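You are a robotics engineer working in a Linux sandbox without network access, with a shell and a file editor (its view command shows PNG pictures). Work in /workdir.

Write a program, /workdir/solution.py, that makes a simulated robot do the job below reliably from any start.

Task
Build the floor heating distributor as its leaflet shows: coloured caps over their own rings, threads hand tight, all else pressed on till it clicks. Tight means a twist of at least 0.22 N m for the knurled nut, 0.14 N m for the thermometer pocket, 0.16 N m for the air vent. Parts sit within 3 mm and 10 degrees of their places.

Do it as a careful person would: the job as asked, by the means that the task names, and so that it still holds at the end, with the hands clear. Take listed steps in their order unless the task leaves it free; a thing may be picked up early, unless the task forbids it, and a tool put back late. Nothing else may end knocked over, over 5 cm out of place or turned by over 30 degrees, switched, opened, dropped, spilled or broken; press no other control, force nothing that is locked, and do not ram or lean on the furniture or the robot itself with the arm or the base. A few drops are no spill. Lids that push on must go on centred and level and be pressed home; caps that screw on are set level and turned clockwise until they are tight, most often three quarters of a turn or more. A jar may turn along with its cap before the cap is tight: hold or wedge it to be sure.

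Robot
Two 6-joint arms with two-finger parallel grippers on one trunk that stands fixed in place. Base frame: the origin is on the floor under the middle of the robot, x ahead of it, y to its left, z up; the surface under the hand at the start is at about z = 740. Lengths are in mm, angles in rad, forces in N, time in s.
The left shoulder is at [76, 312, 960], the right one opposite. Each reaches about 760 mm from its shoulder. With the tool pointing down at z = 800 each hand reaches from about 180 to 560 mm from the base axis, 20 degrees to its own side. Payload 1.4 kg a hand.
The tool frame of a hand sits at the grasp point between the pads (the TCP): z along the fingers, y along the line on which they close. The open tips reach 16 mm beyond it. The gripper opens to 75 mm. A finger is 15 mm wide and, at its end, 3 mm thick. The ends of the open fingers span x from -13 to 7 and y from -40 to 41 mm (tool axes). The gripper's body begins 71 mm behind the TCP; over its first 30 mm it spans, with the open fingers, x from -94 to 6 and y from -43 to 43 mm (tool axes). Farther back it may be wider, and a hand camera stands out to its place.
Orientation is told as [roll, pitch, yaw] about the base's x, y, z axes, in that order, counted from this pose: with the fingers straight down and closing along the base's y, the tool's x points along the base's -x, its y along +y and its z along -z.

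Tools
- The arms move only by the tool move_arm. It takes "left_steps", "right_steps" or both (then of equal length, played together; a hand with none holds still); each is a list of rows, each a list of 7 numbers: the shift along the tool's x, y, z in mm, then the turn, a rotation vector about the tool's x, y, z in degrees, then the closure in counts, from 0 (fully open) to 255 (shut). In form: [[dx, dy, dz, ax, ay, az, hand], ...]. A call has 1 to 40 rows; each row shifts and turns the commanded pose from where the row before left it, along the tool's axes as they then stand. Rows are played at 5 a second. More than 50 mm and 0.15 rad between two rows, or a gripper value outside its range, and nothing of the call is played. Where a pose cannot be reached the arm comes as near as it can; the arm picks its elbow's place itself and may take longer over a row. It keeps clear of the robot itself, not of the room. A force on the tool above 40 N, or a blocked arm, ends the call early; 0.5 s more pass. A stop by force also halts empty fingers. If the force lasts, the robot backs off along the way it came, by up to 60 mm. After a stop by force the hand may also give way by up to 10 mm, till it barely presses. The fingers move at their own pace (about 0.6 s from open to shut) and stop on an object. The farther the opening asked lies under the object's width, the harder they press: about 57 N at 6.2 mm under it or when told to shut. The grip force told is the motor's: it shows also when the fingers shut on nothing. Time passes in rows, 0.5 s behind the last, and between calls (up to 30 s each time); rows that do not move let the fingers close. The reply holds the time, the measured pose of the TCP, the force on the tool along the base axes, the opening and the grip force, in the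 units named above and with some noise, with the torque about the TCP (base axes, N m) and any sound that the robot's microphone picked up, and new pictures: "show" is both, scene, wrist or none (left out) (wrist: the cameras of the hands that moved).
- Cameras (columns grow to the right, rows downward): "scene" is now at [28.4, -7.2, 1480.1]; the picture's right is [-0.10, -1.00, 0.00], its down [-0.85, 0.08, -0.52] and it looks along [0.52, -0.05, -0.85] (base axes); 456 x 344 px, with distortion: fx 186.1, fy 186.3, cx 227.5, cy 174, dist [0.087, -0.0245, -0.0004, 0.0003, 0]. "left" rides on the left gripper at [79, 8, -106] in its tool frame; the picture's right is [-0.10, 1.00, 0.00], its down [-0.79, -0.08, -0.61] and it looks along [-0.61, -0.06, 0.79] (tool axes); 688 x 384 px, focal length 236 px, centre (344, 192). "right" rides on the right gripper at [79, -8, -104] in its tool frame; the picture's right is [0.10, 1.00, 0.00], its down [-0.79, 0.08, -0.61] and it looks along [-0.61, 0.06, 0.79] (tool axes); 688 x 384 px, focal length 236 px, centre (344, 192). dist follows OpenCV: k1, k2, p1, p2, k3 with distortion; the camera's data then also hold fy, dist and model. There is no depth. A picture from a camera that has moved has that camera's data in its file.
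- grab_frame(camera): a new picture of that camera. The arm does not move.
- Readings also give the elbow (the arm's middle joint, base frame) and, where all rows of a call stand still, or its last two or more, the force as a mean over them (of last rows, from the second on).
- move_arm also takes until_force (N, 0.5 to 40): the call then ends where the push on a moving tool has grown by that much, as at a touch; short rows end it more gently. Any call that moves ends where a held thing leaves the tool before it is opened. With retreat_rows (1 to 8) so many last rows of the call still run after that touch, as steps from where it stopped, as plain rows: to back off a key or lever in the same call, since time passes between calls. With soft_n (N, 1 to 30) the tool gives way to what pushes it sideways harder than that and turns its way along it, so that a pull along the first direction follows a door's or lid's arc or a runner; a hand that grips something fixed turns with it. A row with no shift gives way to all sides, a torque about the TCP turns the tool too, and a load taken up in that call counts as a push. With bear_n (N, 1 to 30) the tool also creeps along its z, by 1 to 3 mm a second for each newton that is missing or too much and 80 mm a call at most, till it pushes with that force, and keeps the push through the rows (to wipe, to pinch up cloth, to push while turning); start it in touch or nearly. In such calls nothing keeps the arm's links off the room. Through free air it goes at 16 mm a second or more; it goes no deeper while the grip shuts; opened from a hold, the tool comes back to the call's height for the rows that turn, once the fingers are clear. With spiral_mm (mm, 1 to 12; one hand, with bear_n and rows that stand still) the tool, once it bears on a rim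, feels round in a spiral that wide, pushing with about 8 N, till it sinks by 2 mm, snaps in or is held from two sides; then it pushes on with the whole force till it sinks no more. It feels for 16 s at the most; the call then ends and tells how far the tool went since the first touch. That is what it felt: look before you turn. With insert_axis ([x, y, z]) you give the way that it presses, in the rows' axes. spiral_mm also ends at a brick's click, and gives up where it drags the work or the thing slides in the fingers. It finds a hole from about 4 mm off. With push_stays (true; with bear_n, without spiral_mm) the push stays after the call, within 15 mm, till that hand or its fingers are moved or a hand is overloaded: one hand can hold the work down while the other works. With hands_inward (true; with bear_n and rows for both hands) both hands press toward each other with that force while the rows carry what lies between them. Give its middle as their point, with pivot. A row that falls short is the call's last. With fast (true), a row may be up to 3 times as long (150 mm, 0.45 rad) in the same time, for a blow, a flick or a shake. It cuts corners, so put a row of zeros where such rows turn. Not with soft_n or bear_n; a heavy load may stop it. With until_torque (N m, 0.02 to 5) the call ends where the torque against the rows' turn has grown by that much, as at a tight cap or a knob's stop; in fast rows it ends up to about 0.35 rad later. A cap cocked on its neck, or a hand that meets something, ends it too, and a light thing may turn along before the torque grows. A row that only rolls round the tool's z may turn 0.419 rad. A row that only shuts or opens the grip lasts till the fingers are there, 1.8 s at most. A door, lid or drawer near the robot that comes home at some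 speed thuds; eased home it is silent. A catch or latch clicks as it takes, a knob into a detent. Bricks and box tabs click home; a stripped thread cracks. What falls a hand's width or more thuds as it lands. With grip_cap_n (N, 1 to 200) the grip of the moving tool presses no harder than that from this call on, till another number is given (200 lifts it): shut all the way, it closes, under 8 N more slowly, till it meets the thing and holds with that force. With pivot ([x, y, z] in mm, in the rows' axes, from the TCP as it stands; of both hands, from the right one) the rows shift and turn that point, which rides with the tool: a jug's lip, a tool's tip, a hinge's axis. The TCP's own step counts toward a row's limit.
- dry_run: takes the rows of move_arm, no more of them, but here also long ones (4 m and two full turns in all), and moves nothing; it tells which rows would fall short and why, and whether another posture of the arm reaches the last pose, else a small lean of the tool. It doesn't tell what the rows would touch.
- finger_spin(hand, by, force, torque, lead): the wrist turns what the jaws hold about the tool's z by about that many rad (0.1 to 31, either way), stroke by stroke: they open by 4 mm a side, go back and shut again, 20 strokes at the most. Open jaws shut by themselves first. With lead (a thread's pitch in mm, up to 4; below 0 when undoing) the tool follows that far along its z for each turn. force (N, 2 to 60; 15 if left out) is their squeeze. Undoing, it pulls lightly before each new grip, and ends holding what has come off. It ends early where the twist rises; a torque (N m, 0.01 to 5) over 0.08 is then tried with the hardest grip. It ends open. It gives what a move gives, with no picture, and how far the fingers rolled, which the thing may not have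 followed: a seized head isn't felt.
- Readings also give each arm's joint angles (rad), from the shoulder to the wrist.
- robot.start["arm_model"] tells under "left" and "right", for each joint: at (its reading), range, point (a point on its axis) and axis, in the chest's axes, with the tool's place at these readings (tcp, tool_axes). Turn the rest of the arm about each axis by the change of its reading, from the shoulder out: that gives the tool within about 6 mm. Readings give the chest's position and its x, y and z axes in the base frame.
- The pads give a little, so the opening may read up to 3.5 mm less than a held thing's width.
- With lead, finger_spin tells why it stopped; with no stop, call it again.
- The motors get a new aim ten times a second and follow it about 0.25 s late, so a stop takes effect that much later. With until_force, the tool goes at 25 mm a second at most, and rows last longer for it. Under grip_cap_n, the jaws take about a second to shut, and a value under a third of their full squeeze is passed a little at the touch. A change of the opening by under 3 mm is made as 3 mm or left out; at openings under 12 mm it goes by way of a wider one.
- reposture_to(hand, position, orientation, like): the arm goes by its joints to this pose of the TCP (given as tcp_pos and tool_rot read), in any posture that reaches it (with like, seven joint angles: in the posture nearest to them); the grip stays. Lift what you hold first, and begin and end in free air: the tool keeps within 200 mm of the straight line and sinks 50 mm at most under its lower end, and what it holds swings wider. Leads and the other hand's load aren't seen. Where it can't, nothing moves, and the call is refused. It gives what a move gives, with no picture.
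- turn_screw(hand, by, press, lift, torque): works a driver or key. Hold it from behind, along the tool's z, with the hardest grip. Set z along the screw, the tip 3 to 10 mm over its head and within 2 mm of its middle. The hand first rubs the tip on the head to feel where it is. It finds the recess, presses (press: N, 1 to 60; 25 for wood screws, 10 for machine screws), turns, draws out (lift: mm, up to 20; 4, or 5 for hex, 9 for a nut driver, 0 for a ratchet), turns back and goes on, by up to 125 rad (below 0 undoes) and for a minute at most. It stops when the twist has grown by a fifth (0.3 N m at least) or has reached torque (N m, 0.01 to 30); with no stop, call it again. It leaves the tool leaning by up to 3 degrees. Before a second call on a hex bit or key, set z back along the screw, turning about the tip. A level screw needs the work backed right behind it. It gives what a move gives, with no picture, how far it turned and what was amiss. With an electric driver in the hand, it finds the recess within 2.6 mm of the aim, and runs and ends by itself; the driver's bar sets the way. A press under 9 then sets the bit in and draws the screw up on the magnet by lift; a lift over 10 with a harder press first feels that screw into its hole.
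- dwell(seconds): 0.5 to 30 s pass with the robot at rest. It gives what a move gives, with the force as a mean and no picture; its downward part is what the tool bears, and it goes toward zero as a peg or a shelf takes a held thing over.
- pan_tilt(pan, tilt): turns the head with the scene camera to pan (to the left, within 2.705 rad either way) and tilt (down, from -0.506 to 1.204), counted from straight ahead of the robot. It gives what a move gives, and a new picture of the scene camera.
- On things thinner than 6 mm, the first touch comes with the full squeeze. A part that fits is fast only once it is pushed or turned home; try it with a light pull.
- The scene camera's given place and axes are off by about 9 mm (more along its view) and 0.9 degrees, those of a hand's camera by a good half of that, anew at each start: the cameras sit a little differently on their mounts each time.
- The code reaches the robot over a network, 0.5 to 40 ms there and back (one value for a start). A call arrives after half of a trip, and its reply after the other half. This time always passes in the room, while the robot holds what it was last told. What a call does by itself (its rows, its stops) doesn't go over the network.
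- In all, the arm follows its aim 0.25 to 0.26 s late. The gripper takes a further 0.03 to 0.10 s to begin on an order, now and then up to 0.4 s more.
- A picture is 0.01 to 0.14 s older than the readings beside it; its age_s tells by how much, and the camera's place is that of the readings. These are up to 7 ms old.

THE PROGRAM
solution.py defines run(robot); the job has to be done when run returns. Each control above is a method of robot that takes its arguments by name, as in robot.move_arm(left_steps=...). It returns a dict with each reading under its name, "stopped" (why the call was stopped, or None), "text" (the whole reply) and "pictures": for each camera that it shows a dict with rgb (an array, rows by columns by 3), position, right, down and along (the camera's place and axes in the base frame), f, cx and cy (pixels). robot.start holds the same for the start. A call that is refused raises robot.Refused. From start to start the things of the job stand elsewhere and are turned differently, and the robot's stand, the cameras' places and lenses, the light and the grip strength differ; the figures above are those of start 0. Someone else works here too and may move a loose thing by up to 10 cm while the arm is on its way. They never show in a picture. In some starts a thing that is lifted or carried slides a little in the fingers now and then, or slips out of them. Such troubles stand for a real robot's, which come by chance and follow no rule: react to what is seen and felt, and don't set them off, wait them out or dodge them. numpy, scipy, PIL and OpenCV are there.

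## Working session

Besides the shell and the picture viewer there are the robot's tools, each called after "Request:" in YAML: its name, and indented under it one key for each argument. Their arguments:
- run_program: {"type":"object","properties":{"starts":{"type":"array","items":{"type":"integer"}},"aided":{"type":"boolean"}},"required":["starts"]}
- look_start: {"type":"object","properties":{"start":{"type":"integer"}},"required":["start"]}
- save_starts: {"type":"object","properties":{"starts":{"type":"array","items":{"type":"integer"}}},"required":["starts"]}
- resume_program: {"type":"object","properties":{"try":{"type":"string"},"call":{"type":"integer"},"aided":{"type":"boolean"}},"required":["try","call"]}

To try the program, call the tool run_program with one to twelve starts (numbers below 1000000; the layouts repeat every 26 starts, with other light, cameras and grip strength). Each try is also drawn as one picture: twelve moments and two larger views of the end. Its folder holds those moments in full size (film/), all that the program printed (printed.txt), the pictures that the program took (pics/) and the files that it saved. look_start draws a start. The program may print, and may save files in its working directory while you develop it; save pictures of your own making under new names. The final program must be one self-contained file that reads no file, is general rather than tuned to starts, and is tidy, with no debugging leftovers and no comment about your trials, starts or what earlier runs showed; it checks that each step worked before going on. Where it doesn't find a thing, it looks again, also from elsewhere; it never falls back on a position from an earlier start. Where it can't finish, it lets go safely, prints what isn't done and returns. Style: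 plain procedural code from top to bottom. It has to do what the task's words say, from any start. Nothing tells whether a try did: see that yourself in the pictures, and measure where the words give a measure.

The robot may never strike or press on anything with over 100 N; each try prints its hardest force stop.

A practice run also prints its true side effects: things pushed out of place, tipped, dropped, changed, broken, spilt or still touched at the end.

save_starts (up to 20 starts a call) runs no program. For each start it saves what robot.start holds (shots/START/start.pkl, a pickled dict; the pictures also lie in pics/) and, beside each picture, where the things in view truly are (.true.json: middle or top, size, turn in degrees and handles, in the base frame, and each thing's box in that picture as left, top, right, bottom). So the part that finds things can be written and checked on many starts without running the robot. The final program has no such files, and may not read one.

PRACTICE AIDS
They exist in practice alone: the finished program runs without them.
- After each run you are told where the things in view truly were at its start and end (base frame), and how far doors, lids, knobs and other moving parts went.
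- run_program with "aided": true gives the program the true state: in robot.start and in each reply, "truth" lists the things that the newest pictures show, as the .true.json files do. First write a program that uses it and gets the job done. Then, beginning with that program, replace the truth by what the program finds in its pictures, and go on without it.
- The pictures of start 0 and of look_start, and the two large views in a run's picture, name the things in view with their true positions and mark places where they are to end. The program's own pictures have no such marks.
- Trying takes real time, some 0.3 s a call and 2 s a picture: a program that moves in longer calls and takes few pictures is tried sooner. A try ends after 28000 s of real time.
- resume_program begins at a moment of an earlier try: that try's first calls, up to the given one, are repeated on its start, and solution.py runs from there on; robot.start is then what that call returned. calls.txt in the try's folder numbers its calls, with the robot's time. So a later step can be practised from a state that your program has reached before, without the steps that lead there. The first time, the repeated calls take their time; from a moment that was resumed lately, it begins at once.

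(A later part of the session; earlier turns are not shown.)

```bash
cd /workdir; cat src/g_move.py src/h_survey.py
```

```text
# ----------------------------------------------------------------------------------- getting about

HOVER = 40
PARK = (250, 480, 980, 0, 0)
MIDWAY = (360, 260, 980, 0, 20)


def posture(arm, x, y, z, heading, tilt):
    """Joint angles for a pose that is told in the robot's base frame, for the left arm and in degrees."""
    return joints_for(arm.side, leaning((x, y * arm.side, z), heading * arm.side * DEG, tilt * DEG))[0]


def lifted(arm, T, level):
    """The pose over this one at the level, drawn back toward the shoulder as far as the reach demands."""
    back = np.r_[unit((shoulder_of(arm) - T[:3, 3])[:2]), 0]
    poses = np.array([shifted(T, max(level - T[2, 3], 0) * (EZ + slope * back)) for slope in (0, 0.15, 0.3, 0.5, -0.3, 0.8)])
    return poses[np.argmax(leeway(arm, poses) > -0.02)]


def route(arm, heights, start, goal, opening):
    """Joint angles along a free way up, across and down, with the change of the jaws' opening; None if there is none."""
    points, widths = HAND, (arm.width, max(arm.width, opening or 0), opening or arm.width)
    if arm.part:
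        points = np.vstack([HAND, np.pad(carry(arm.hold, arm.part.kind.corners), ((0, 0), (0, 2)))]).astype(np.float32)
    far = length((goal - start)[:2, 3]) > 60
    for level in (0, 80, 110, 140, 170, 200, 240):
        up, over = lifted(arm, start, level), lifted(arm, goal, level)
        ends = [motor_joints(arm, T)[0] for T in (up, over)]
        legs = [straight(up, start, 6), [up, *(true_pose(arm, q) for q in swing(arm, *ends, 10))], straight(over, goal, 6)]
        rising, across, sinking = (headroom(heights, np.array(leg), width, width, points) for leg, width in zip(legs, widths))
        lowest = headroom(np.zeros((1, *MAP_SIZE), np.float32), np.array(legs[1]), widths[1], widths[1], points)[0].min()
        if (across[1].min() > (18 if far else 8) and (lowest > 72 or not far)
                and all(leg[0].min() > min(leg[0][-1], 4) - 0.5 for leg in (rising, sinking))
                and leeway(arm, np.array(legs[1])).min() > min(leeway(arm, np.array([start, goal])).min(), 0) - 0.03):
            return [*(line(arm, start, up, 22) if level > start[2, 3] else []), *([opening] if opening else []),
                    *swing(arm, *ends, 35), *(line(arm, over, goal, 18) if level > goal[2, 3] else [])]
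    return None


def travel(job, arm, goal, opening=None):
    """Brings the tool to the goal, over all that stands on the table."""
    arm.local, arm.parked = np.eye(4), False
    heights, start = height_map(job), true_pose(arm, aim_of(arm))
    ways = [route(arm, heights, start, goal, opening)]
    if ways[0] is None:
        midway = true_pose(arm, posture(arm, *MIDWAY))
        ways = [route(arm, heights, start, midway, None), route(arm, heights, midway, goal, opening)]
    if any(way is None for way in ways):
        raise Trouble('there is no free way')
    play(job, arm, sum(ways, []), rest=2)
    miss = change(arm.command, arm.read)
    astray = length(miss[:3]) > 6 or length(miss[3:]) > 0.04
    dbg(job, 'travel', arm=arm.name, goal=goal, miss=miss, rows=len(sum(ways, [])), legs=len(ways))  #DBG
    arm.command = arm.command @ nudge(miss * (1 if astray else 0.25))
    if astray:
        glide(job, arm, goal)


def park(job, arm):
    if not arm.parked:
        travel(job, arm, true_pose(arm, posture(arm, *PARK)), None if arm.part else OPEN)
        arm.parked = True


def reach(job, arm, goal, opening=None):
    """Travels to the goal once the other arm is out of the way."""
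    park(job, job.arms[arm is job.arms[0]])
    travel(job, arm, goal, opening)


def steer(job, arm, goal, rises, point=(0, 0, 0)):
    """Comes down over the goal in steps; tells the pose to command for the tool's point to get there though the arm trails."""
    aim = goal
    for rise in rises:
        glide(job, arm, raised(aim, rise), pace=8)
        aim = shifted(aim, 0.6 * (carry(raised(goal, rise), point) - carry(tool_pose(arm), point)))
    return aim


def rise(job, arm, by=HOVER, pace=12):
    """Lifts the tool straight up, as far as the arm can."""
    start = true_pose(arm, aim_of(arm))
    heights = [height for height in np.linspace(by, 0, 9) if room(arm, raised(start, height)) > -0.02]
    glide(job, arm, raised(start, max(heights, default=0)), pace)


# --------------------------------------------------------------------------------- looking around

# Views in the robot's base frame, for the left arm: x, y, z, heading and tilt in degrees.
SURVEY = ((450, 140, 1000, -22, 25), (450, 60, 940, -35, 15), (330, 70, 980, -15, 0), (330, 260, 980, 0, 0),
          (330, 450, 980, 10, 0), (450, 450, 980, 5, 22), (480, 300, 970, -5, 22))
# Views close to the distributor, in its frame: x, y, z, heading beyond the straight one, tilt and roll.
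CLOSE_VIEWS = ((-130, 150, 200, -30, 42, 0), (-90, 100, 150, 0, 52, 0), (-150, 60, 170, 32, 45, 0), (-170, 120, 190, 0, 30, 25))
# From where a place is searched: heading beyond the straight one, and how steeply the camera looks down.
SEARCH_VIEWS = ((0, 70), (40, 55), (-40, 55), (0, 88), (0, 45), (25, 35), (-25, 35), (0, 25))


def survey(job, arm):
    """Looks over this arm's half of the table and at the distributor, which also calibrates the arm."""
    shots = []
    for place in SURVEY:
        sweep(job, arm, posture(arm, *place))
        shots.append(shoot(job, arm))
    if not arm.sightings:
        fit_mount(arm, [shot[0] for shot in shots])
    views = [hand_view(arm, *shot) for shot in shots]
    for k in (0, 1, 6, 5, 2, 3, 4):
        locate_camera(job, arm, views[k])
        views[k].slopes = None
    for x, y, z, heading, tilt, roll in CLOSE_VIEWS if arm.agreed >= 3 else ():
        place = np.array([x, y * arm.side, z], float)
        poses = [leaning(at, heading_to(arm, at) + heading * arm.side * DEG, tilt * DEG) @ frame(turn=roll * DEG * EZ)
                 for at in place - np.outer(np.arange(0, 200, 15), np.r_[unit(place[:2] - shoulder_of(arm)[:2]), 0])]
        for T in [T for T in poses if room(arm, T) > 0.08][:1]:
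            sweep(job, arm, motor_joints(arm, T)[0])
            views.append(look(job, arm))
    arm.local = np.eye(4)
    views = [place_view(job, arm, view) for view in views]
    park(job, arm)
    return views


def get_to_know(job):
    """Finds the distributor, calibrates both arms on it and finds the loose parts."""
    picture, views = job.reply['pictures']['scene'], []
    for arm in job.arms:
        sweep(job, arm, posture(arm, *PARK))
        arm.parked = True
    for arm in job.arms:
        for _ in range(3):
            arm.stand, arm.errors, arm.sightings, arm.agreed = find_stand(picture), np.zeros(24), [], 0
            seen = survey(job, arm)
            dbg(job, 'survey', arm=arm.name, agreed=arm.agreed, fits=[round(float(getattr(v, 'fit', 0)), 2) for v in seen])  #DBG
            if arm.agreed >= 5:
                break
            picture = job.robot.grab_frame(camera='scene')['pictures']['scene']
        else:
            raise Trouble('the distributor is not found')
        views += seen
    find_parts(job, views)
    return views


def inspect(job, place, count):
    """Views of the place from several sides."""
    heights, offers = np.maximum(height_map(job), 66), []
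    for arm in job.arms:
        poses = []
        for heading, steepness in SEARCH_VIEWS:
            T = leaning((0, 0, 0), heading_to(arm, place) + heading * DEG, (64 - steepness) * DEG)
            T = shifted(T, place - carry(T @ arm.mount, (0, -55, 255)))
            T = raised(T, max(0, 20 - headroom(heights, T[None], OPEN, OPEN)[1][0]))
            poses += [T] if leeway(arm, T[None])[0] > 0.03 else []
        offers.append((-min(len(poses), count), length(place - shoulder_of(arm)), arm, poses[:count]))
    *_, arm, poses = min(offers, key=lambda offer: offer[:2])
    views = []
    for T in poses:
        reach(job, arm, T, OPEN)
        views.append(look(job, arm))
    return views


def search(job, last, views=()):
    """Looks for the parts whose places are not known: around where one was last, then all over the table."""
    grid = [np.array([x, y, 10.0]) for x in (-300, -110) for y in range(-475, 500, 190)]
    views = list(views)
    for n, place in enumerate([last, *sorted(grid, key=lambda place: length(place - last))]):
        if not missing(job):
            return
        new = inspect(job, place, 2 if n else 3)
        views += new
        if new:
            find_in_seats(job, new)
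            find_parts(job, new, LIKELY + (0.15 if n else 0.08))
        dbg(job, 'search', place=place, views=len(new), missing=[part.kind.name for part in missing(job)])  #DBG
    job.searches += 1
    if missing(job) and views:
        find_parts(job, views)


def seen_at(job, views, kind, pose, spread, but=None):
    """The match and the pose of a part that is about in this pose."""
    place = middle(kind, pose)
    pieces = patches_at(job, best_views(views, place) or views, place, kind.reach + 15, kind.stuff, but)
    pose = refine(pieces, kind, pose, spread)
    return match(pieces, kind, pose), pose


def find_in_seats(job, views):
    """Looks whether the part that is due has fallen onto its seat."""
    seat = next(seat for seat in job.seats if not seat.done)
    for part in [part for part in missing(job) if part.kind is seat.kind and seat.part is None][:1]:
        low = seat.pose[2, 3] + seat.loose
        mark, pose = max((seen_at(job, views, part.kind, raised(seat.pose, z - seat.pose[2, 3]), (1, 1, 3, 0.05, 0.05, 0.05))
                          for z in np.linspace(low, seat.mouth, 4)), key=lambda fit: fit[0])
        if mark > LIKELY + 0.15:
            part.pose = pose
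            if pose[2, 3] < low + 2:
                part.seat, seat.part = seat, part


def lose(job, part, place):
    """Notes that the part is not where it was thought to be."""
    if part.arm:
        part.arm.part = None
    if part.seat:
        part.seat.part, part.seat.done = None, False
    part.pose, part.arm, part.seat, part.placed = None, None, None, False
    job.lost_at = np.r_[place[:2], 10]


def see_again(job, arm, part):
    """Looks at a lying part from near and corrects its pose."""
    view, place = look(job, arm), middle(part.kind, part.pose)
    mark, pose = seen_at(job, [view], part.kind, part.pose, (2, 2, 0.6, 0.01, 0.01, 0.15), part)
    sunk = pose[2, 3] - part.pose[2, 3]
    own = mark  #DBG
    steep = angle(view.camera[:3, 3] - place, EZ) < 68 * DEG
    for other_mark, other, _ in identify(job, [view], [part.kind], place, part):
        if other_mark > mark + (0.18 if part.placed else 0.06 if steep else 0.14):
            mark, pose, sunk = other_mark, other, 0
    dbg(job, 'see_again', kind=part.kind.name, own=own, mark=mark, was=part.pose, pose=pose, sunk=sunk)  #DBG
    if mark < LIKELY - 0.07:
        job.empty_spots.append(place)
        lose(job, part, place)
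        raise Trouble('the part is not where it was')
    part.pose = raised(pose, -sunk)
    arm.local = arm.local @ frame(-sunk * tool_pose(arm)[2, :3])


def see_hold(job, arm, view, spins=(0,)):
    """Corrects how the part sits in the fingers; tells whether it has slid.

    The picture tells little along the line of sight, so there the part stays where it was grasped, unless it has sagged."""
    kind, before = arm.part.kind, arm.hold
    own = Record(**{**vars(view), 'camera': camera_mount(arm), 'masked': np.zeros_like(view.masked)})
    pieces = [patch(own, middle(kind, before), kind.reach + 25, kind.stuff)]
    pieces[0].others = [(solid(gripper(arm.width + 1.2)), inverse(own.camera))]
    sight, down = (spin(np.arctan2(way[0], way[2]) * EY) for way in (middle(kind, before) - own.camera[:3, 3], -tool_pose(arm)[2]))
    twist = 0.05 if kind.name == 'handle' else 0.015
    starts = [arm.grasped @ frame(turn=a * DEG * EZ) for a in spins]
    fits = [(refine(pieces, kind, T, (1.5, 0.6, 0.5, twist, 0.015, twist), sight), T) for T in starts]
    mark, arm.hold, arm.grasped = max(((match(pieces, kind, T), T, start) for T, start in fits), key=lambda fit: fit[0])
    starts = [turned(shifted(arm.hold, down @ (x, 0, z)), PADS[0][0], turn * EY)
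              for x, z, turn in product((0, -5, 5), (0, -4, 5, 10), (0, -0.25, 0.25))]
    starts.sort(key=lambda T: -match(pieces, kind, T))
    fits = [refine(pieces, kind, T, (1.5, 0.8, 4, 0.04, 0.15, 0.04), down) for T in [arm.hold, before, *starts[:2]]]
    loose_mark, loose = max(((match(pieces, kind, T), T) for T in fits), key=lambda fit: fit[0])
    if loose_mark > max(mark + 0.06, LIKELY):
        arm.hold = arm.grasped = loose
    slid = length(middle(kind, arm.hold) - middle(kind, before)) > 3 or angle(arm.hold[:3, 2], before[:3, 2]) > 3 * DEG
    dbg(job, 'see_hold', kind=kind.name, mark=mark, loose=loose_mark, before=before, hold=arm.hold, slid=slid, pose=held_pose(arm))  #DBG
    return slid
```

```bash
cd /workdir; cat src/i_skills.py src/j_run.py
```

```text
# ------------------------------------------------------------------------ taking and setting down

def close_on(job, arm, tool, width):
    """Comes down with open jaws to this pose of the tool and shuts them on something of this width."""
    aim = steer(job, arm, tool, (14, 5, 0))
    if length((tool_pose(arm) - tool)[:3, 3]) > 1.5:
        glide(job, arm, aim)
    dbg(job, 'close_on', miss=change(tool, tool_pose(arm)), tool=tool)  #DBG
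    if length((tool_pose(arm) - tool)[:3, 3]) > 5:
        raise Trouble('the fingers are held up')
    play(job, arm, [0])
    check_grip(arm, width)


def check_grip(arm, width):
    if abs(arm.width + 1.2 - width) > 4:
        raise Trouble(f'the jaws closed to {arm.width:.0f} mm on a part of {width:.0f} mm')


def take(job, plan):
    """Picks the part up from where it lies."""
    part, grasp = plan.part, choose_grasp(job, plan)
    for _ in range(4):
        if grasp.cost == np.inf:
            raise Trouble('the part cannot be taken')
        arm, earlier = grasp.arm, grasp
        dbg(job, 'grasp', kind=part.kind.name, arm=arm.name, cost=grasp.cost, awkward=grasp.awkward, makeshift=grasp.makeshift, tool=grasp.tool, width=grasp.width, pose=part.pose)  #DBG
        reach(job, arm, raised(grasp.tool, HOVER), grasp.opening)
        see_again(job, arm, part)
        grasp = choose_grasp(job, plan, near=earlier)
        if grasp.cost < np.inf and grasp.arm is arm and grasp.opening == earlier.opening:
            step = change(earlier.tool, grasp.tool)
            if length(step[:3]) < 8 and length(step[3:]) < 0.2:
                break
    else:
        raise Trouble('the part is not seen clearly')
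    arm.opening = grasp.opening
    part.failed.append(grasp.tool)
    glide(job, arm, raised(grasp.tool, HOVER - 8), rest=0)
    close_on(job, arm, grasp.tool, grasp.width)
    miss = change(grasp.tool, tool_pose(arm))
    arm.hold = arm.grasped = nudge(-miss * (1, 0, 1, 0, 1, 0)) @ inverse(grasp.tool) @ part.pose
    arm.part, arm.span, arm.makeshift, arm.taken_from = part, grasp.width, grasp.makeshift, part.pose
    part.arm, part.pose = arm, None
    rise(job, arm)
    part.failed.pop()
    see_hold(job, arm, look(job, arm), (0, 15, 30, -15) if part.kind.name == 'pocket' else (0,))


def let_go(job, arm, pose=None):
    """Opens the jaws and lifts the hand; a part that it held stays in this pose."""
    if arm.part:
        arm.part.arm, arm.part.pose, arm.part = None, pose, None
    play(job, arm, [arm.opening])
    rise(job, arm)


def set_down(job, arm, pose):
    """Sets the held part down in this pose, unless it has slid in the fingers on the way."""
    part = arm.part
    dbg(job, 'set_down', kind=part.kind.name, pose=pose)  #DBG
    reach(job, arm, raised(pose, 25) @ inverse(arm.hold))
    if not see_hold(job, arm, look(job, arm)):
        tool = pose @ inverse(arm.hold)
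        glide(job, arm, raised(steer(job, arm, tool, (10, 3)), -1), pace=2)
        let_go(job, arm, shifted(pose, (held_pose(arm) - pose)[:3, 3] * (1, 1, 0)))
        part.placed = not arm.makeshift
        see_again(job, arm, part)


# --------------------------------------------------------------------------------- filling a seat

# Where a part feels for its way in, one after another: mm beyond the seat's axis as the hand sees it, and to the left.
AIMS = ((-1, 0), (-1, 0), (0.8, 0), (-2.6, 0), (-1, 1.2), (-1, -1.2), (2.4, 0), (-4.2, 0), (0.8, 1.2), (0.8, -1.2))


def axis_of(job, view, seat):
    """Where the seat's mouth is seen: on the part that bears it, if there is one."""
    mouth = np.r_[seat.pose[:2, 3], seat.mouth]
    bases = [other.part for other in job.seats if other.done and other.pose[1, 3] == seat.pose[1, 3]][:1]
    for base in bases:
        mark, pose = seen_at(job, [view], base.kind, base.seat.pose, (0.4, 0.4, 1, 0.008, 0.008, 0.2), base)
        dbg(job, 'axis_of', kind=base.kind.name, mark=mark, pose=pose)  #DBG
        if mark > LIKELY:
            return np.r_[carry(pose @ inverse(base.seat.pose), mouth)[:2], seat.mouth]
    return mouth


def feel_down(job, arm, seat, aim):
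    """Lowers the held part from its seat's mouth, where aim has the tool, as long as it follows; tells whether it went in."""
    stop = seat.pose[2, 3] + seat.loose
    for height in np.maximum(np.arange(seat.mouth - 6, stop - 7, -6), stop - 2):
        glide(job, arm, raised(aim, height - seat.mouth), pace=2)
        x, y, z = held_pose(arm)[:3, 3] - (*seat.pose[:2, 3], 0)
        dbg(job, 'feel', height=height, foot=np.array([x, y, z]), force=arm.force)  #DBG
        if z > height + 3.6 or np.hypot(x, y) > 4:
            break
    return z < seat.mouth - 2.8 and np.hypot(x, y) < 4


def wriggle(job, arm, seat):
    """Works a part that has begun to go in down to its stop; tells whether it got there."""
    pose = held_pose(arm)
    tool = frame((*seat.pose[:2, 3], pose[2, 3]), spin(np.cross(pose[:3, 2], EZ)) @ pose[:3, :3]) @ inverse(arm.hold)
    stop, pad = seat.pose[2, 3] + seat.loose, carry(tool, PADS[0][0])
    turns = [T for T in (turned(tool, seat.pose[:3, 3], a * DEG * EZ) for a in (0, 4, 0, -4, 0, 0)) if room(arm, T) > 0]
    play(job, arm, [q for T in turns for q in [pushing(arm, T, pad, 6)] * 2])
    glide(job, arm, raised(tool, stop - 1 - pose[2, 3]), pace=5)
    dbg(job, 'wriggle', was=pose[:3, 3], foot=held_pose(arm)[:3, 3])  #DBG
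    return held_pose(arm)[2, 3] < stop + 2.5


def put_in(job, arm, seat, pose):
    """Brings the held part to its seat and feels for the way in; tells whether it is in."""
    def tool_at(place):
        return frame(place, pose[:3, :3]) @ inverse(arm.hold)

    dbg(job, 'put_in', kind=seat.kind.name, arm=arm.name, tool=tool_at(pose[:3, 3]))  #DBG
    reach(job, arm, tool_at((*pose[:2, 3], seat.clear + 12)))
    job.clicked = False
    for along, across in AIMS:
        view = look(job, arm)
        if see_hold(job, arm, view):
            return False
        away = np.r_[unit(tool_pose(arm)[:2, 2]), 0]
        mouth = axis_of(job, view, seat)
        foot_point = arm.hold[:3, 3]
        if seat.clear > seat.mouth and held_pose(arm)[2, 3] > seat.clear:
            steer(job, arm, tool_at(mouth), (seat.clear - seat.mouth + 4,), foot_point)
        aim = steer(job, arm, tool_at(mouth + along * away + across * np.cross(EZ, away)), (8, 4.5, 2.5), foot_point)
        dbg(job, 'aimed', along=along, across=across, mouth=mouth, foot=held_pose(arm)[:3, 3])  #DBG
        if feel_down(job, arm, seat, aim):
            if held_pose(arm)[2, 3] < seat.pose[2, 3] + seat.loose + 1 or wriggle(job, arm, seat) or seat.clicks:
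                return True
        glide(job, arm, raised(aim, 4), pace=4, rest=0)
        glide(job, arm, raised(tool_at(mouth), seat.clear - seat.mouth + 12))
    arm.makeshift = True
    raise Trouble('the part does not go in')


def push(job, arm, tool, point, forces):
    """Pushes down with one force after another till something clicks, and eases off; tells whether the part gave way."""
    free = motor_joints(arm, tool)[0]
    for force in forces:
        aim = pushing(arm, tool, point, force)
        stop = play(job, arm, swing(arm, aim_of(arm), aim, 14), rest=2, expected=('blocked', 'force'))
        dbg(job, 'push', force=force, read=arm.force, moved=(tool_pose(arm) - tool)[:3, 3], lag=(aim_of(arm) - arm.q) / DEG, stop=stop, clicked=job.clicked)  #DBG
        gave_way = length(arm.q - free) > 0.02 + 0.6 * length(aim - free)
        if stop or gave_way or job.clicked:
            break
    play(job, arm, swing(arm, aim_of(arm), free, 18))
    return gave_way


def press_home(job, arm, seat, tool):
    """Presses the gripped part on till it clicks; tells whether it is fast."""
    point = np.r_[seat.pose[:2, 3], carry(tool, PADS[0][0])[2]]
    if push(job, arm, tool, point, (5, 10, 15, 19, 23, 27, 31, 35) if seat.clicks else (6,)):
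        return False
    return job.clicked or not seat.clicks or not push(job, arm, tool, point, (-4,))


def check_seat(job, arm, seat):
    """Looks at the part in its seat; tells how far it stands above its place."""
    part = seat.part
    for views in (lambda: [look(job, arm)], lambda: inspect(job, middle(part.kind, seat.pose), 2)):
        views = views()
        fits = [seen_at(job, views, part.kind, raised(seat.pose, by), (1, 1, 2, 0.02, 0.02, 0.3), part) for by in (0, 4.5) if views]
        mark, pose = max(fits, key=lambda fit: fit[0], default=(0, None))
        dbg(job, 'check_seat', kind=part.kind.name, mark=mark, off=None if pose is None else change(seat.pose, pose))  #DBG
        if mark > LIKELY - 0.1:
            return pose[2, 3] - seat.pose[2, 3]
    lose(job, part, seat.pose[:3, 3])
    raise Trouble('the part is not in its seat')


def deliver(job, arm, plan):
    """Puts the held part into its seat if it is held well for that, and else down where it can be taken better."""
    seat, part = plan.seat, plan.part
    cost, pose = (np.inf, None) if arm.makeshift else choose_seating(arm, plan)
    if cost > DIRECT and plan.spots is None:
        add_detours(job, plan)
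    other_cost, place = (np.inf, None) if plan.spots is None else choose_place(arm, plan)
    dbg(job, 'deliver', seat=cost, place=other_cost)  #DBG
    if cost == np.inf or other_cost < cost:
        set_down(job, arm, arm.taken_from if place is None else place)
    elif put_in(job, arm, seat, pose):
        part.seat, seat.part = seat, part
        tool = frame((*seat.pose[:2, 3], held_pose(arm)[2, 3]), pose[:3, :3]) @ inverse(arm.hold)
        fast = not seat.twist and press_home(job, arm, seat, tool)
        let_go(job, arm, raised(seat.pose, 0 if fast else seat.loose))
        seat.done = check_seat(job, arm, seat) < 3 and fast


def grip_in_seat(job, arm, seat, tool, width, opening):
    arm.opening = opening
    reach(job, arm, raised(tool, HOVER - 10), opening)
    check_seat(job, arm, seat)
    reach(job, arm, raised(tool, HOVER - 10))
    close_on(job, arm, tool, width)


def press_again(job, seat):
    """Takes a new and steep hold of a part that sits in its seat, and presses it home."""
    holds, heights, offers = holds_of(seat.kind), height_map(job, (seat.part,)), []
    for arm in job.arms:
        k, tools, cost = seatings(arm, heights, seat, holds.tool, holds.width, holds.opening)
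        offers += [(c + holds.cost[j] + 2 * (1 + T[2, 2]), arm, j, T) for c, j, T in zip(cost, k, tools) if c < np.inf]
    if not offers:
        raise Trouble('the seat is out of reach')
    _, arm, k, tool = min(offers, key=lambda offer: offer[0])
    grip_in_seat(job, arm, seat, raised(tool, seat.loose), holds.width[k], holds.opening[k])
    job.clicked = False
    fast = press_home(job, arm, seat, raised(tool, seat.loose))
    let_go(job, arm)
    seat.done = check_seat(job, arm, seat) < 3 and fast


# ---------------------------------------------------------------------------------------- threads

RESERVE = 10 * DEG  # of a stroke, for the last twist


def choose_stroke(job, seat):
    """The arm and hold that turn the part farthest at a time: the tool's pose at no turn, and the stroke's ends."""
    holds, heights, best = holds_of(seat.kind), height_map(job, (seat.part,)), Record(gain=-np.inf)
    turns = np.arange(-110, 111, 5) * DEG
    spun = seat.pose @ np.array([frame(turn=a * EZ) for a in turns])
    upright = (holds.tool[:, 2, 2] < -0.25) & (holds.tool[:, 2, 0] <= 0) & (abs(holds.tool[:, 2, 1]) < 0.01)
    for arm, k in product(job.arms, np.flatnonzero(upright)):
        cost = awkwardness(arm, heights, spun @ holds.tool[k], holds.width[k], holds.opening[k], 10)
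        for steps in range(32, 4, -1):
            worst = np.lib.stride_tricks.sliding_window_view(cost, steps + 1).max(1)
            stroke = steps * 5 * DEG - RESERVE
            flats = 60 * DEG if seat.kind.name == 'pocket' and stroke > 59 * DEG else 0
            stroke = flats * int(stroke / flats + 0.01) if flats else stroke
            gain = np.log(stroke) - worst.min() - holds.cost[k] + 0.3 * bool(flats)
            if gain > best.gain:
                start = turns[worst.argmin() + steps]
                best = Record(gain=gain, arm=arm, tool=seat.pose @ holds.tool[k], width=holds.width[k], opening=holds.opening[k],
                              start=start, end=start - stroke, flats=flats)
    if best.gain == -np.inf:
        raise Trouble('the seat is out of reach')
    return best


def turn_of(arm):
    """How far the tool, with level jaws, is turned about the upright."""
    jaw = tool_pose(arm)[:3, 1]
    return np.arctan2(-jaw[0], jaw[1])


def twist_on(arm, seat):
    """The torque with which the part in the seat resists a clockwise turn."""
    lever = (tool_pose(arm) - seat.pose)[:3, 3] @ foot(arm)[:3, :3]
    return arm.torque[2] + np.cross(lever, arm.force)[2] / 1000


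def screw_in(job, seat):
    """Turns the part in the seat clockwise, stroke by stroke, till it is tight."""
    stroke, axis = choose_stroke(job, seat), seat.pose[:3, 3]
    arm, point = stroke.arm, carry(stroke.tool, PADS[0][0])
    dbg(job, 'stroke', arm=arm.name, start=stroke.start / DEG, end=stroke.end / DEG, tool=stroke.tool, gain=stroke.gain)  #DBG

    def arc(a, b, pace, force=0):
        turns = np.linspace(a, b, int(np.ceil(abs(b - a) / (pace * DEG) + 0.01)) + 1)[1:]
        return [pushing(arm, turned(stroke.tool, axis, turn * EZ), np.r_[axis[:2], point[2]], force) for turn in turns]

    def is_tight():
        """Twists on by degrees; tells whether the part then resists with a good deal more than what is asked."""
        start, twists = turn_of(arm), []
        for turn in start - np.arange(1, 8) * RESERVE / 7:
            play(job, arm, arc(turn, turn, 8), rest=2)
            twists.append(twist_on(arm, seat))
            if twists[-1] > seat.twist + 0.15:
                break
        dbg(job, 'tight', twists=np.round(twists, 2), turned=(start - turn_of(arm)) / DEG)  #DBG
        play(job, arm, arc(turn_of(arm), turn_of(arm), 8), rest=0)
        return twists[-1] > seat.twist + 0.15 or np.median(twists[-3:]) > seat.twist + 0.08

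    grip_in_seat(job, arm, seat, turned(stroke.tool, axis, (stroke.start + stroke.end) / 2 * EZ), stroke.width, stroke.opening)
    total, tight = 0, False
    for _ in range(int(1800 * DEG / (stroke.start - stroke.end)) + 3):
        start = turn_of(arm)
        fast = np.clip(start - (900 * DEG - total), stroke.end, start)
        turns = arc(start, fast, 8, 2) + arc(fast, stroke.end, 4, 2)
        stop = play(job, arm, turns, rest=0, expected=('torque',), until_torque=seat.twist + 0.04)
        total += start - turn_of(arm)
        dbg(job, 'turned', total=total / DEG, twist=twist_on(arm, seat), stop=bool(stop), width=arm.width, pad=carry(tool_pose(arm), PADS[0][0]), force=arm.force)  #DBG
        tight = (stop or twist_on(arm, seat) > seat.twist) and is_tight()
        if tight:
            break
        here, start = turn_of(arm), stroke.start
        if stroke.flats:
            start = here + stroke.flats * np.floor((start + 4 * DEG - here) / stroke.flats)
        back = arc(here, start, 8)
        play(job, arm, [*arc(here, here, 8), arm.opening, *back, back[-1], 0], rest=0)
        check_grip(arm, stroke.width)
    let_go(job, arm)
    seat.done = check_seat(job, arm, seat) < 2.2 and tight


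# ---------------------------------------------------------------------------------------- the job

DIRECT = 1.6  # the cost up to which a part is brought to its seat without a thought of setting it down on the way


def best_plan(job, seat):
    """The plan for the loose part that is brought to the seat most easily, or for one that is in its way."""
    plans = [new_plan(job, part, seat) for part in job.parts if part.kind is seat.kind and part.pose is not None and not part.seat]
    if not plans:
        raise Trouble('the part is not found')
    costs = [choose_grasp(job, plan).cost for plan in plans]
    if min(costs) > DIRECT:
        for plan in plans:
            add_detours(job, plan)
        costs = [choose_grasp(job, plan).cost for plan in plans]
    if min(costs) < np.inf:
        return plans[np.argmin(costs)]
    places = np.array([seat.pose[:3, 3]] + [plan.part.pose[:3, 3] for plan in plans])
    others = [(length(part.pose[:3, 3] - places).min(), part) for part in job.parts if part.pose is not None and not part.seat]
    for distance, other in sorted(others, key=lambda item: item[0]):
        if distance < 160 and other.kind is not seat.kind and other.cleared < 2:
            plan = new_plan(job, other, next(own for own in job.seats if own.kind is other.kind and not own.done))
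            add_detours(job, plan)
            if choose_grasp(job, plan).cost < np.inf:
                other.cleared += 1
                return plan
    for plan in plans:
        lose(job, plan.part, plan.part.pose[:3, 3])
    raise Trouble('the part cannot be taken')


def advance(job, seat):
    """Does the next thing that the seat needs."""
    holder = next((arm for arm in job.arms if arm.part), None)
    if holder:
        holder.makeshift |= job.plan.seat is not seat
        deliver(job, holder, job.plan)
    elif job.lost_at is not None:
        place, job.lost_at = job.lost_at, None
        search(job, place)
    elif seat.part:
        (screw_in if seat.twist else press_again)(job, seat)
    else:
        job.plan = best_plan(job, seat)
        take(job, job.plan)


def recover(job):
    """After a trouble: notes a part that has left the fingers, lets go of one that is in its seat, and lifts the hands."""
    for arm in job.arms:
        if arm.part and arm.width < 0.5 * arm.span:
            lose(job, arm.part, tool_pose(arm)[:3, 3])
        if not arm.parked:
            try:
                if arm.part and not arm.part.seat:
                    rise(job, arm)
                else:
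                    let_go(job, arm, arm.part and arm.part.seat.pose)
            except Trouble as trouble:
                print(f'While lifting the {arm.name} hand: {trouble}.')


def fill(job, seat):
    """Works on the seat till it is done; tells whether that came about."""
    job.searches = 0
    for _ in range(30):
        try:
            advance(job, seat)
        except Trouble as trouble:
            print(f'{seat.kind.name}: {trouble}.')
            dbg(job, 'trouble', text=str(trouble))  #DBG
            recover(job)
            if job.lost_at is None and any(part.kind is seat.kind for part in missing(job)):
                job.lost_at = seat.pose[:3, 3] - 150 * EX
        if seat.done:
            seat.part.pose = seat.pose
            dbg(job, 'done', kind=seat.kind.name)  #DBG
        if seat.done or job.searches >= 3:
            break
    return seat.done


def clear_hands(job):
    """Sets down what a hand still holds and parks both arms."""
    for arm in job.arms * 3:
        try:
            if arm.part:
                arm.makeshift = True
                deliver(job, arm, job.plan)
            if not arm.part:
                park(job, arm)
        except Trouble:
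            recover(job)


def new_job(robot):
    seats = leaflet()
    parts = [Record(kind=seat.kind, pose=None, arm=None, seat=None, placed=False, failed=[], cleared=0) for seat in seats]
    job = Record(robot=robot, arms=[new_arm('left', 1), new_arm('right', -1)], seats=seats, parts=parts, plan=None,
                 lost_at=None, searches=0, empty_spots=[], clicked=False, grey=np.zeros(3))
    take_readings(job, robot.start)
    for arm in job.arms:
        arm.command = arm.read
    return job


def run(robot):
    job = new_job(robot)
    try:
        views = get_to_know(job)
        dbg(job, 'found', parts=[(part.kind.name, part.pose, getattr(part, 'mark', 0)) for part in job.parts], arms=[vars(arm) for arm in job.arms])  #DBG
        search(job, np.array([-200.0, 0, 10]), views)
        del views
        for seat in job.seats:
            if not fill(job, seat):
                break
    except Trouble as trouble:
        print(f'Stopped: {trouble}.')
    clear_hands(job)
    left = [seat.kind.name for seat in job.seats if not seat.done]
    print('Not done: ' + ', '.join(left) + '.' if left else 'The distributor is built.')
```

```bash
cd /workdir; cat dev/build.py dev/tail.py dev/rec.py dev/sub.py dev/x1.py dev/calls.py dev/summ.py dev/lib.py; ls dev; ls runs | tail -20
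```

```text
"""build.py final | dev [extra.py]"""
import glob,sys,re
def source(dev):
    out=[]
    for f in sorted(glob.glob('/workdir/src/[a-y]_*.py')):
        for l in open(f).read().splitlines():
            if l.endswith('#DBG'):
                if dev: out.append(l)
            elif l.endswith('#FIN'):
                if not dev: out.append(l[:-4].rstrip())
            else: out.append(l)
    return '\n'.join(out)+'\n'
if __name__=='__main__':
    s=source(sys.argv[1]=='dev')
    if sys.argv[1]=='dev': s+=open('/workdir/dev/rec.py').read()+open('/workdir/dev/tail.py').read()+''.join(open(f).read() for f in sys.argv[2:])
    compile(s,'solution.py','exec');open('/workdir/solution.py','w').write(s);print(len(s.splitlines()),'lines')

import os,traceback
np.set_printoptions(precision=2,suppress=True,linewidth=250)
def short(n):
    for k,v in (('insert','insert'),('nut','nut'),('pocket','pocket'),('dial','dial'),('air vent','vent'),('vent cap','tip'),('red','red'),('green','green'),('blue','blue'),('yellow','yellow'),('handle','handle')):
        if k in n: return v
    return n
def brief(v):
    if isinstance(v,np.ndarray) and v.shape==(4,4): return f'{v[:3,3].round(1)}t{np.degrees(np.arccos(np.clip(v[2,2],-1,1))):.0f}h{np.degrees(np.arctan2(v[1,2],v[0,2])):.0f}'
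    if isinstance(v,(float,np.floating)): return f'{v:.2f}'
    return str(v)
def truths(job):
    off=np.r_[np.round((inverse(job.arms[0].stand)[:2,3]-(40,35))/50)*50+(40,35),749]
    return [(short(t['name']),np.array(t['centre'])-off,t.get('tilt'),t.get('yaw')) for t in job.robot.truth]
def dbg(job,tag,**kw):
    r=job.robot
    if not hasattr(r,'note'): return
    r.note(tag,dict(kw,call=r.n,t=r.time))
    if tag in('look','travel') and not (tag=='travel' and (length(kw['miss'][:3])>4 or kw['legs']>1)): return
    if tag=='found':
        for n,P,m in kw['parts']: print('   ',n,brief(P),'%.2f'%m)
        return
    line=' '.join(f'{k}={brief(v)}' for k,v in kw.items() if not(tag=='see_hold' and k in('before','hold')) and not(tag=='close_on' and k=='tool'))
    if tag=='see_hold': line+=f" d={middle(KINDS[kw['kind']],kw['hold'])-middle(KINDS[kw['kind']],kw['before'])} a={angle(kw['hold'][:3,2],kw['before'][:3,2])/DEG:.1f}"
    if tag in('see_hold','see_again','check_seat','axis_of'):
        k=KINDS[kw['kind']];P=kw.get('pose') if tag!='check_seat' else next(s for s in job.seats if s.kind is k and not s.done).pose
        c=[(length(x-middle(k,P)),x,t,y) for n,x,t,y in truths(job) if n==k.name]
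        if c: d,x,t,y=min(c,key=lambda c:c[0]);line+=f' TRUE-EST={(x-middle(k,P)).round(1)} t{t} y{y}'
    print(f'{r.time:6.1f} #{r.n} {tag}',line,flush=True)
main=run
def run(robot):
    sys.stdout=open('out.txt','w');robot=Rec(robot);t0=time.time()
    try: main(robot)
    except Exception: traceback.print_exc(file=sys.stdout)
    print('END',robot.time,'real',round(time.time()-t0),'cpu',round(time.process_time()),flush=True)
import pickle,sys,time,numpy as np
class Rec:
    """logs every call, without the pixels"""
    def __init__(s,robot,verbose=False):
        s.r=robot;s.start=robot.start;s.Refused=robot.Refused;s.n=0;s.last=robot.start;s.f=open('log.pkl','wb');s.put('start',{},robot.start);s.truth=[];s.time=0;s.limit=1e9
    def put(s,n,kw,r):
        r=dict(r);r['pictures']={c:{k:v for k,v in p.items() if k!='rgb'} for c,p in r.get('pictures',{}).items()};pickle.dump((n,kw,r),s.f);s.f.flush()
    def note(s,tag,x): pickle.dump(('note',tag,x),s.f);s.f.flush()
    def __getattr__(s,n):
        def f(**kw):
            r=getattr(s.r,n)(**kw);s.n+=1;s.put(n,kw,r);s.last=r;s.time=r.get('time_s',s.time)
            for l in r['text'].splitlines():
                if l.startswith('heard'): print(f'{s.time:6.1f} #{s.n}',l,flush=True)
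            if s.time>s.limit: raise TimeoutError
            if n=='grab_frame': s.truth=r.get('truth',[])
            return r
        return f
def read_log(run):
    f=open(f'/workdir/runs/{run}/log.pkl','rb');out=[]
    while True:
        try: out.append(pickle.load(f))
        except (EOFError,pickle.UnpicklingError): return out

import json
def layout_of(robot):
    if 'truth' not in robot.start: return robot.r.layout
    mine={tuple(t['centre']) for t in robot.start['truth']}
    return max(range(26),key=lambda s:len(mine&{tuple(t['centre']) for t in json.load(open(f'/workdir/shots/{s}/pics/000_scene.true.json'))['things']}))
def main(robot):
    job=new_job(robot);L=layout_of(robot);print('layout',L);robot.limit=LIMIT;want=SUB[L];job.L=L
    job.seats=[job.seats[k] for k in want]+[s for k,s in enumerate(job.seats) if k not in want]
    views=get_to_know(job)
    dbg(job,'found',parts=[(p.kind.name,p.pose,getattr(p,'mark',0)) for p in job.parts],arms=[vars(a) for a in job.arms])
    search(job,np.array([-200.,0,10]),views);del views
    for seat in job.seats[:len(want)]:
        if not fill(job,seat): break
    clear_hands(job)
LIMIT=620
A,B,C=[12,14,16],[13,15,16],[0,1,4,8]
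SUB={3:A,2:A,14:A,19:A,12:B,0:B,18:B,7:B,1:C,4:C,9:C,5:C}
push0=push
def push(job,arm,tool,point,forces):
    if job.L==9 and forces==(6,): forces=(5,10,15,19,23,27,31,35)
    return push0(job,arm,tool,point,forces)
from lib import *
def replay(run):
    """yields (n,name,kw,reply,notes) and the arms as of the 'found' note"""
    L=read_log(run);arms=next(x[2]['arms'] for x in L if x[0]=='note' and x[1]=='found');return L,[Record(**a) for a in arms]
if __name__=='__main__':
    run=sys.argv[1];a,b=map(int,sys.argv[2:4]);L,arms=replay(run);n=-1;job=Record(arms=arms,clicked=False)
    for x in L:
        if x[0]=='note': continue
        n+=1
        if a<=n<=b and x[0]=='move_arm':
            take_readings(job,x[2]);arm=arms['right_steps' in x[1]];rows=x[1][arm.name+'_steps']
            print(n,arm.name[0],len(rows),'rows',np.sum(rows,0)[:6].round(1),'tool',brief(tool_pose(arm)),'F',arm.force,'T',arm.torque,'w',arm.width,'q',arm.q,x[2]['stopped'] or '',[l for l in x[2]['text'].splitlines() if ':' not in l[:22] or l.startswith(('note','heard'))][:2])
import sys,re
for f in sys.argv[1:]:
    L=open(f).read().splitlines();t0=0;line='';picks=tries=0;tr=[]
    for l in L:
        m=re.match(r'\s*([\d.]+) #(\d+) (\w+) (.*)',l)
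        if m:
            t,n,tag,rest=float(m[1]),m[2],m[3],m[4]
            if tag=='survey': t0=t
            picks+=tag=='set_down';tries+=tag=='aimed'
            if tag=='done': line+=f" {rest[5:7]}{t-t0:.0f}"+(f's{picks}' if picks else '')+(f'x{tries}' if tries!=1 else '');t0=t;picks=tries=0
            if tag=='trouble': tr.append(f'#{n} {rest[5:60]}')
        elif l.startswith(('FAKE','Traceback','Not done','Stopped','While')): tr.append(l[:80])
        elif l.startswith('END'): line+=' '+l
    print(f.split('/')[-2],line);[print('     ',x) for x in tr[:12]]
import re,glob,pickle,sys,os,time,json
for _f in sorted(glob.glob('/workdir/src/[a-y]_*.py')): exec(compile(re.sub('.*#FIN','',open(_f).read()),_f,'exec'))
exec(open('/workdir/dev/rec.py').read());exec(open('/workdir/dev/tail.py').read())
np.set_printoptions(precision=2,suppress=True,linewidth=200)
def sheet(ims,cols,out='/workdir/v/a.png'):
    w=max(i.shape[1] for i in ims);h=max(i.shape[0] for i in ims)
    W=np.zeros((h*((len(ims)+cols-1)//cols),w*cols,3),np.uint8)
    for k,im in enumerate(ims): W[(k//cols)*h:(k//cols)*h+im.shape[0],(k%cols)*w:(k%cols)*w+im.shape[1]]=im
    cv2.imwrite(out,W[:,:,::-1])
def draw(view,items=(),sc=1,txt='',at=None,half=None,rot=True):
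    rgb=view if isinstance(view,np.ndarray) else view.rgb;o=np.zeros(2)
    if at is not None:
        half=np.broadcast_to(half,2);o=np.round(at)-half;rgb=cv2.getRectSubPix(rgb,tuple(int(x) for x in 2*half+1),tuple(map(float,np.round(at))))
    im=cv2.resize(rgb,None,fx=sc,fy=sc,interpolation=cv2.INTER_CUBIC)
    for uv,col in items:
        for u in uv: cv2.circle(im,tuple(((u-o+.5)*sc-.5).round().astype(int)),0 if sc<5 else 1,col,-1)
    if rot: im=im[::-1,::-1].copy()
    if txt: cv2.putText(im,txt,(3,13),0,.45,(0,0,0),3);cv2.putText(im,txt,(3,13),0,.45,(255,255,0),1)
    return im
def load(run): return pickle.load(open(f'/workdir/runs/{run}/log.pkl','rb'))
def truth_all(s):
    seen={}
    for c in ['scene','left','right']:
        for t in json.load(open(f'/workdir/shots/{s%26}/pics/000_{c}.true.json'))['things']: seen[(t['name'],tuple(t['centre']))]=t
    return list(seen.values())
STAND={0:(690,-65),1:(640,-15),2:(590,35),3:(690,-115),4:(640,85),5:(690,-15),6:(640,35),7:(640,-65),8:(690,-65),9:(640,-65),10:(690,-115),11:(590,35),12:(640,35),13:(640,-65),14:(640,-15),15:(640,85),16:(590,-65),17:(690,-65),18:(590,85),19:(640,-115),20:(590,-65),21:(640,35),22:(690,-65),24:(640,35)}
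NAMES=['insert']*4+['nut']*4+list(COLOURS)+['pocket','vent','dial','tip','handle']
def parts(): return [Record(kind=KINDS[n],pose=None,arm=None,mark=0,seat=None,placed=False,failed=[],cleared=0) for n in NAMES]
__pycache__
all.pkl
arm.py
ba.pkl
base.py
build.py
cal1.pkl
cal10.pkl
cal11.pkl
cal2.pkl
cal3.pkl
cal4.pkl
cal5.pkl
cal6.pkl
cal7.pkl
cal8.pkl
cal9.pkl
calls.py
cam.py
cams.pkl
close.pkl
col.pkl
data.py
ex.py
f1.py
f2.py
f3.py
f4.py
fake.py
found0.pkl
found1.pkl
found10.pkl
found11.pkl
found2.pkl
found3.pkl
found4.pkl
found5.pkl
found6.pkl
found7.pkl
found8.pkl
found9.pkl
g1.py
geo.py
gt.pkl
kin0.py
lib.py
mkdata.py
models.py
mont.py
mounts.pkl
o1
o2
probe.npy
q.py
rec.py
src_v1
sub.py
summ.py
survey.pkl
sv
t1.py
t10.py
t11.py
t12.py
t13.py
t14.py
t15.py
t16.py
t17.py
t18.py
t19.py
t2.py
t20.py
t21.py
t22.py
t23.py
t24.py
t25.py
t26.py
t27.py
t28.py
t29.py
t3.py
t30.py
t31.py
t32.py
t4.py
t5.py
t6.py
t7.py
t8.py
t9.py
t9b.py
tail.py
x1.py
017_start16
017_start17
017_start18
017_start19
017_start20
017_start21
017_start22
017_start24
018_start0
018_start1
018_start12
018_start14
018_start18
018_start19
018_start2
018_start3
018_start4
018_start5
018_start7
018_start9
```

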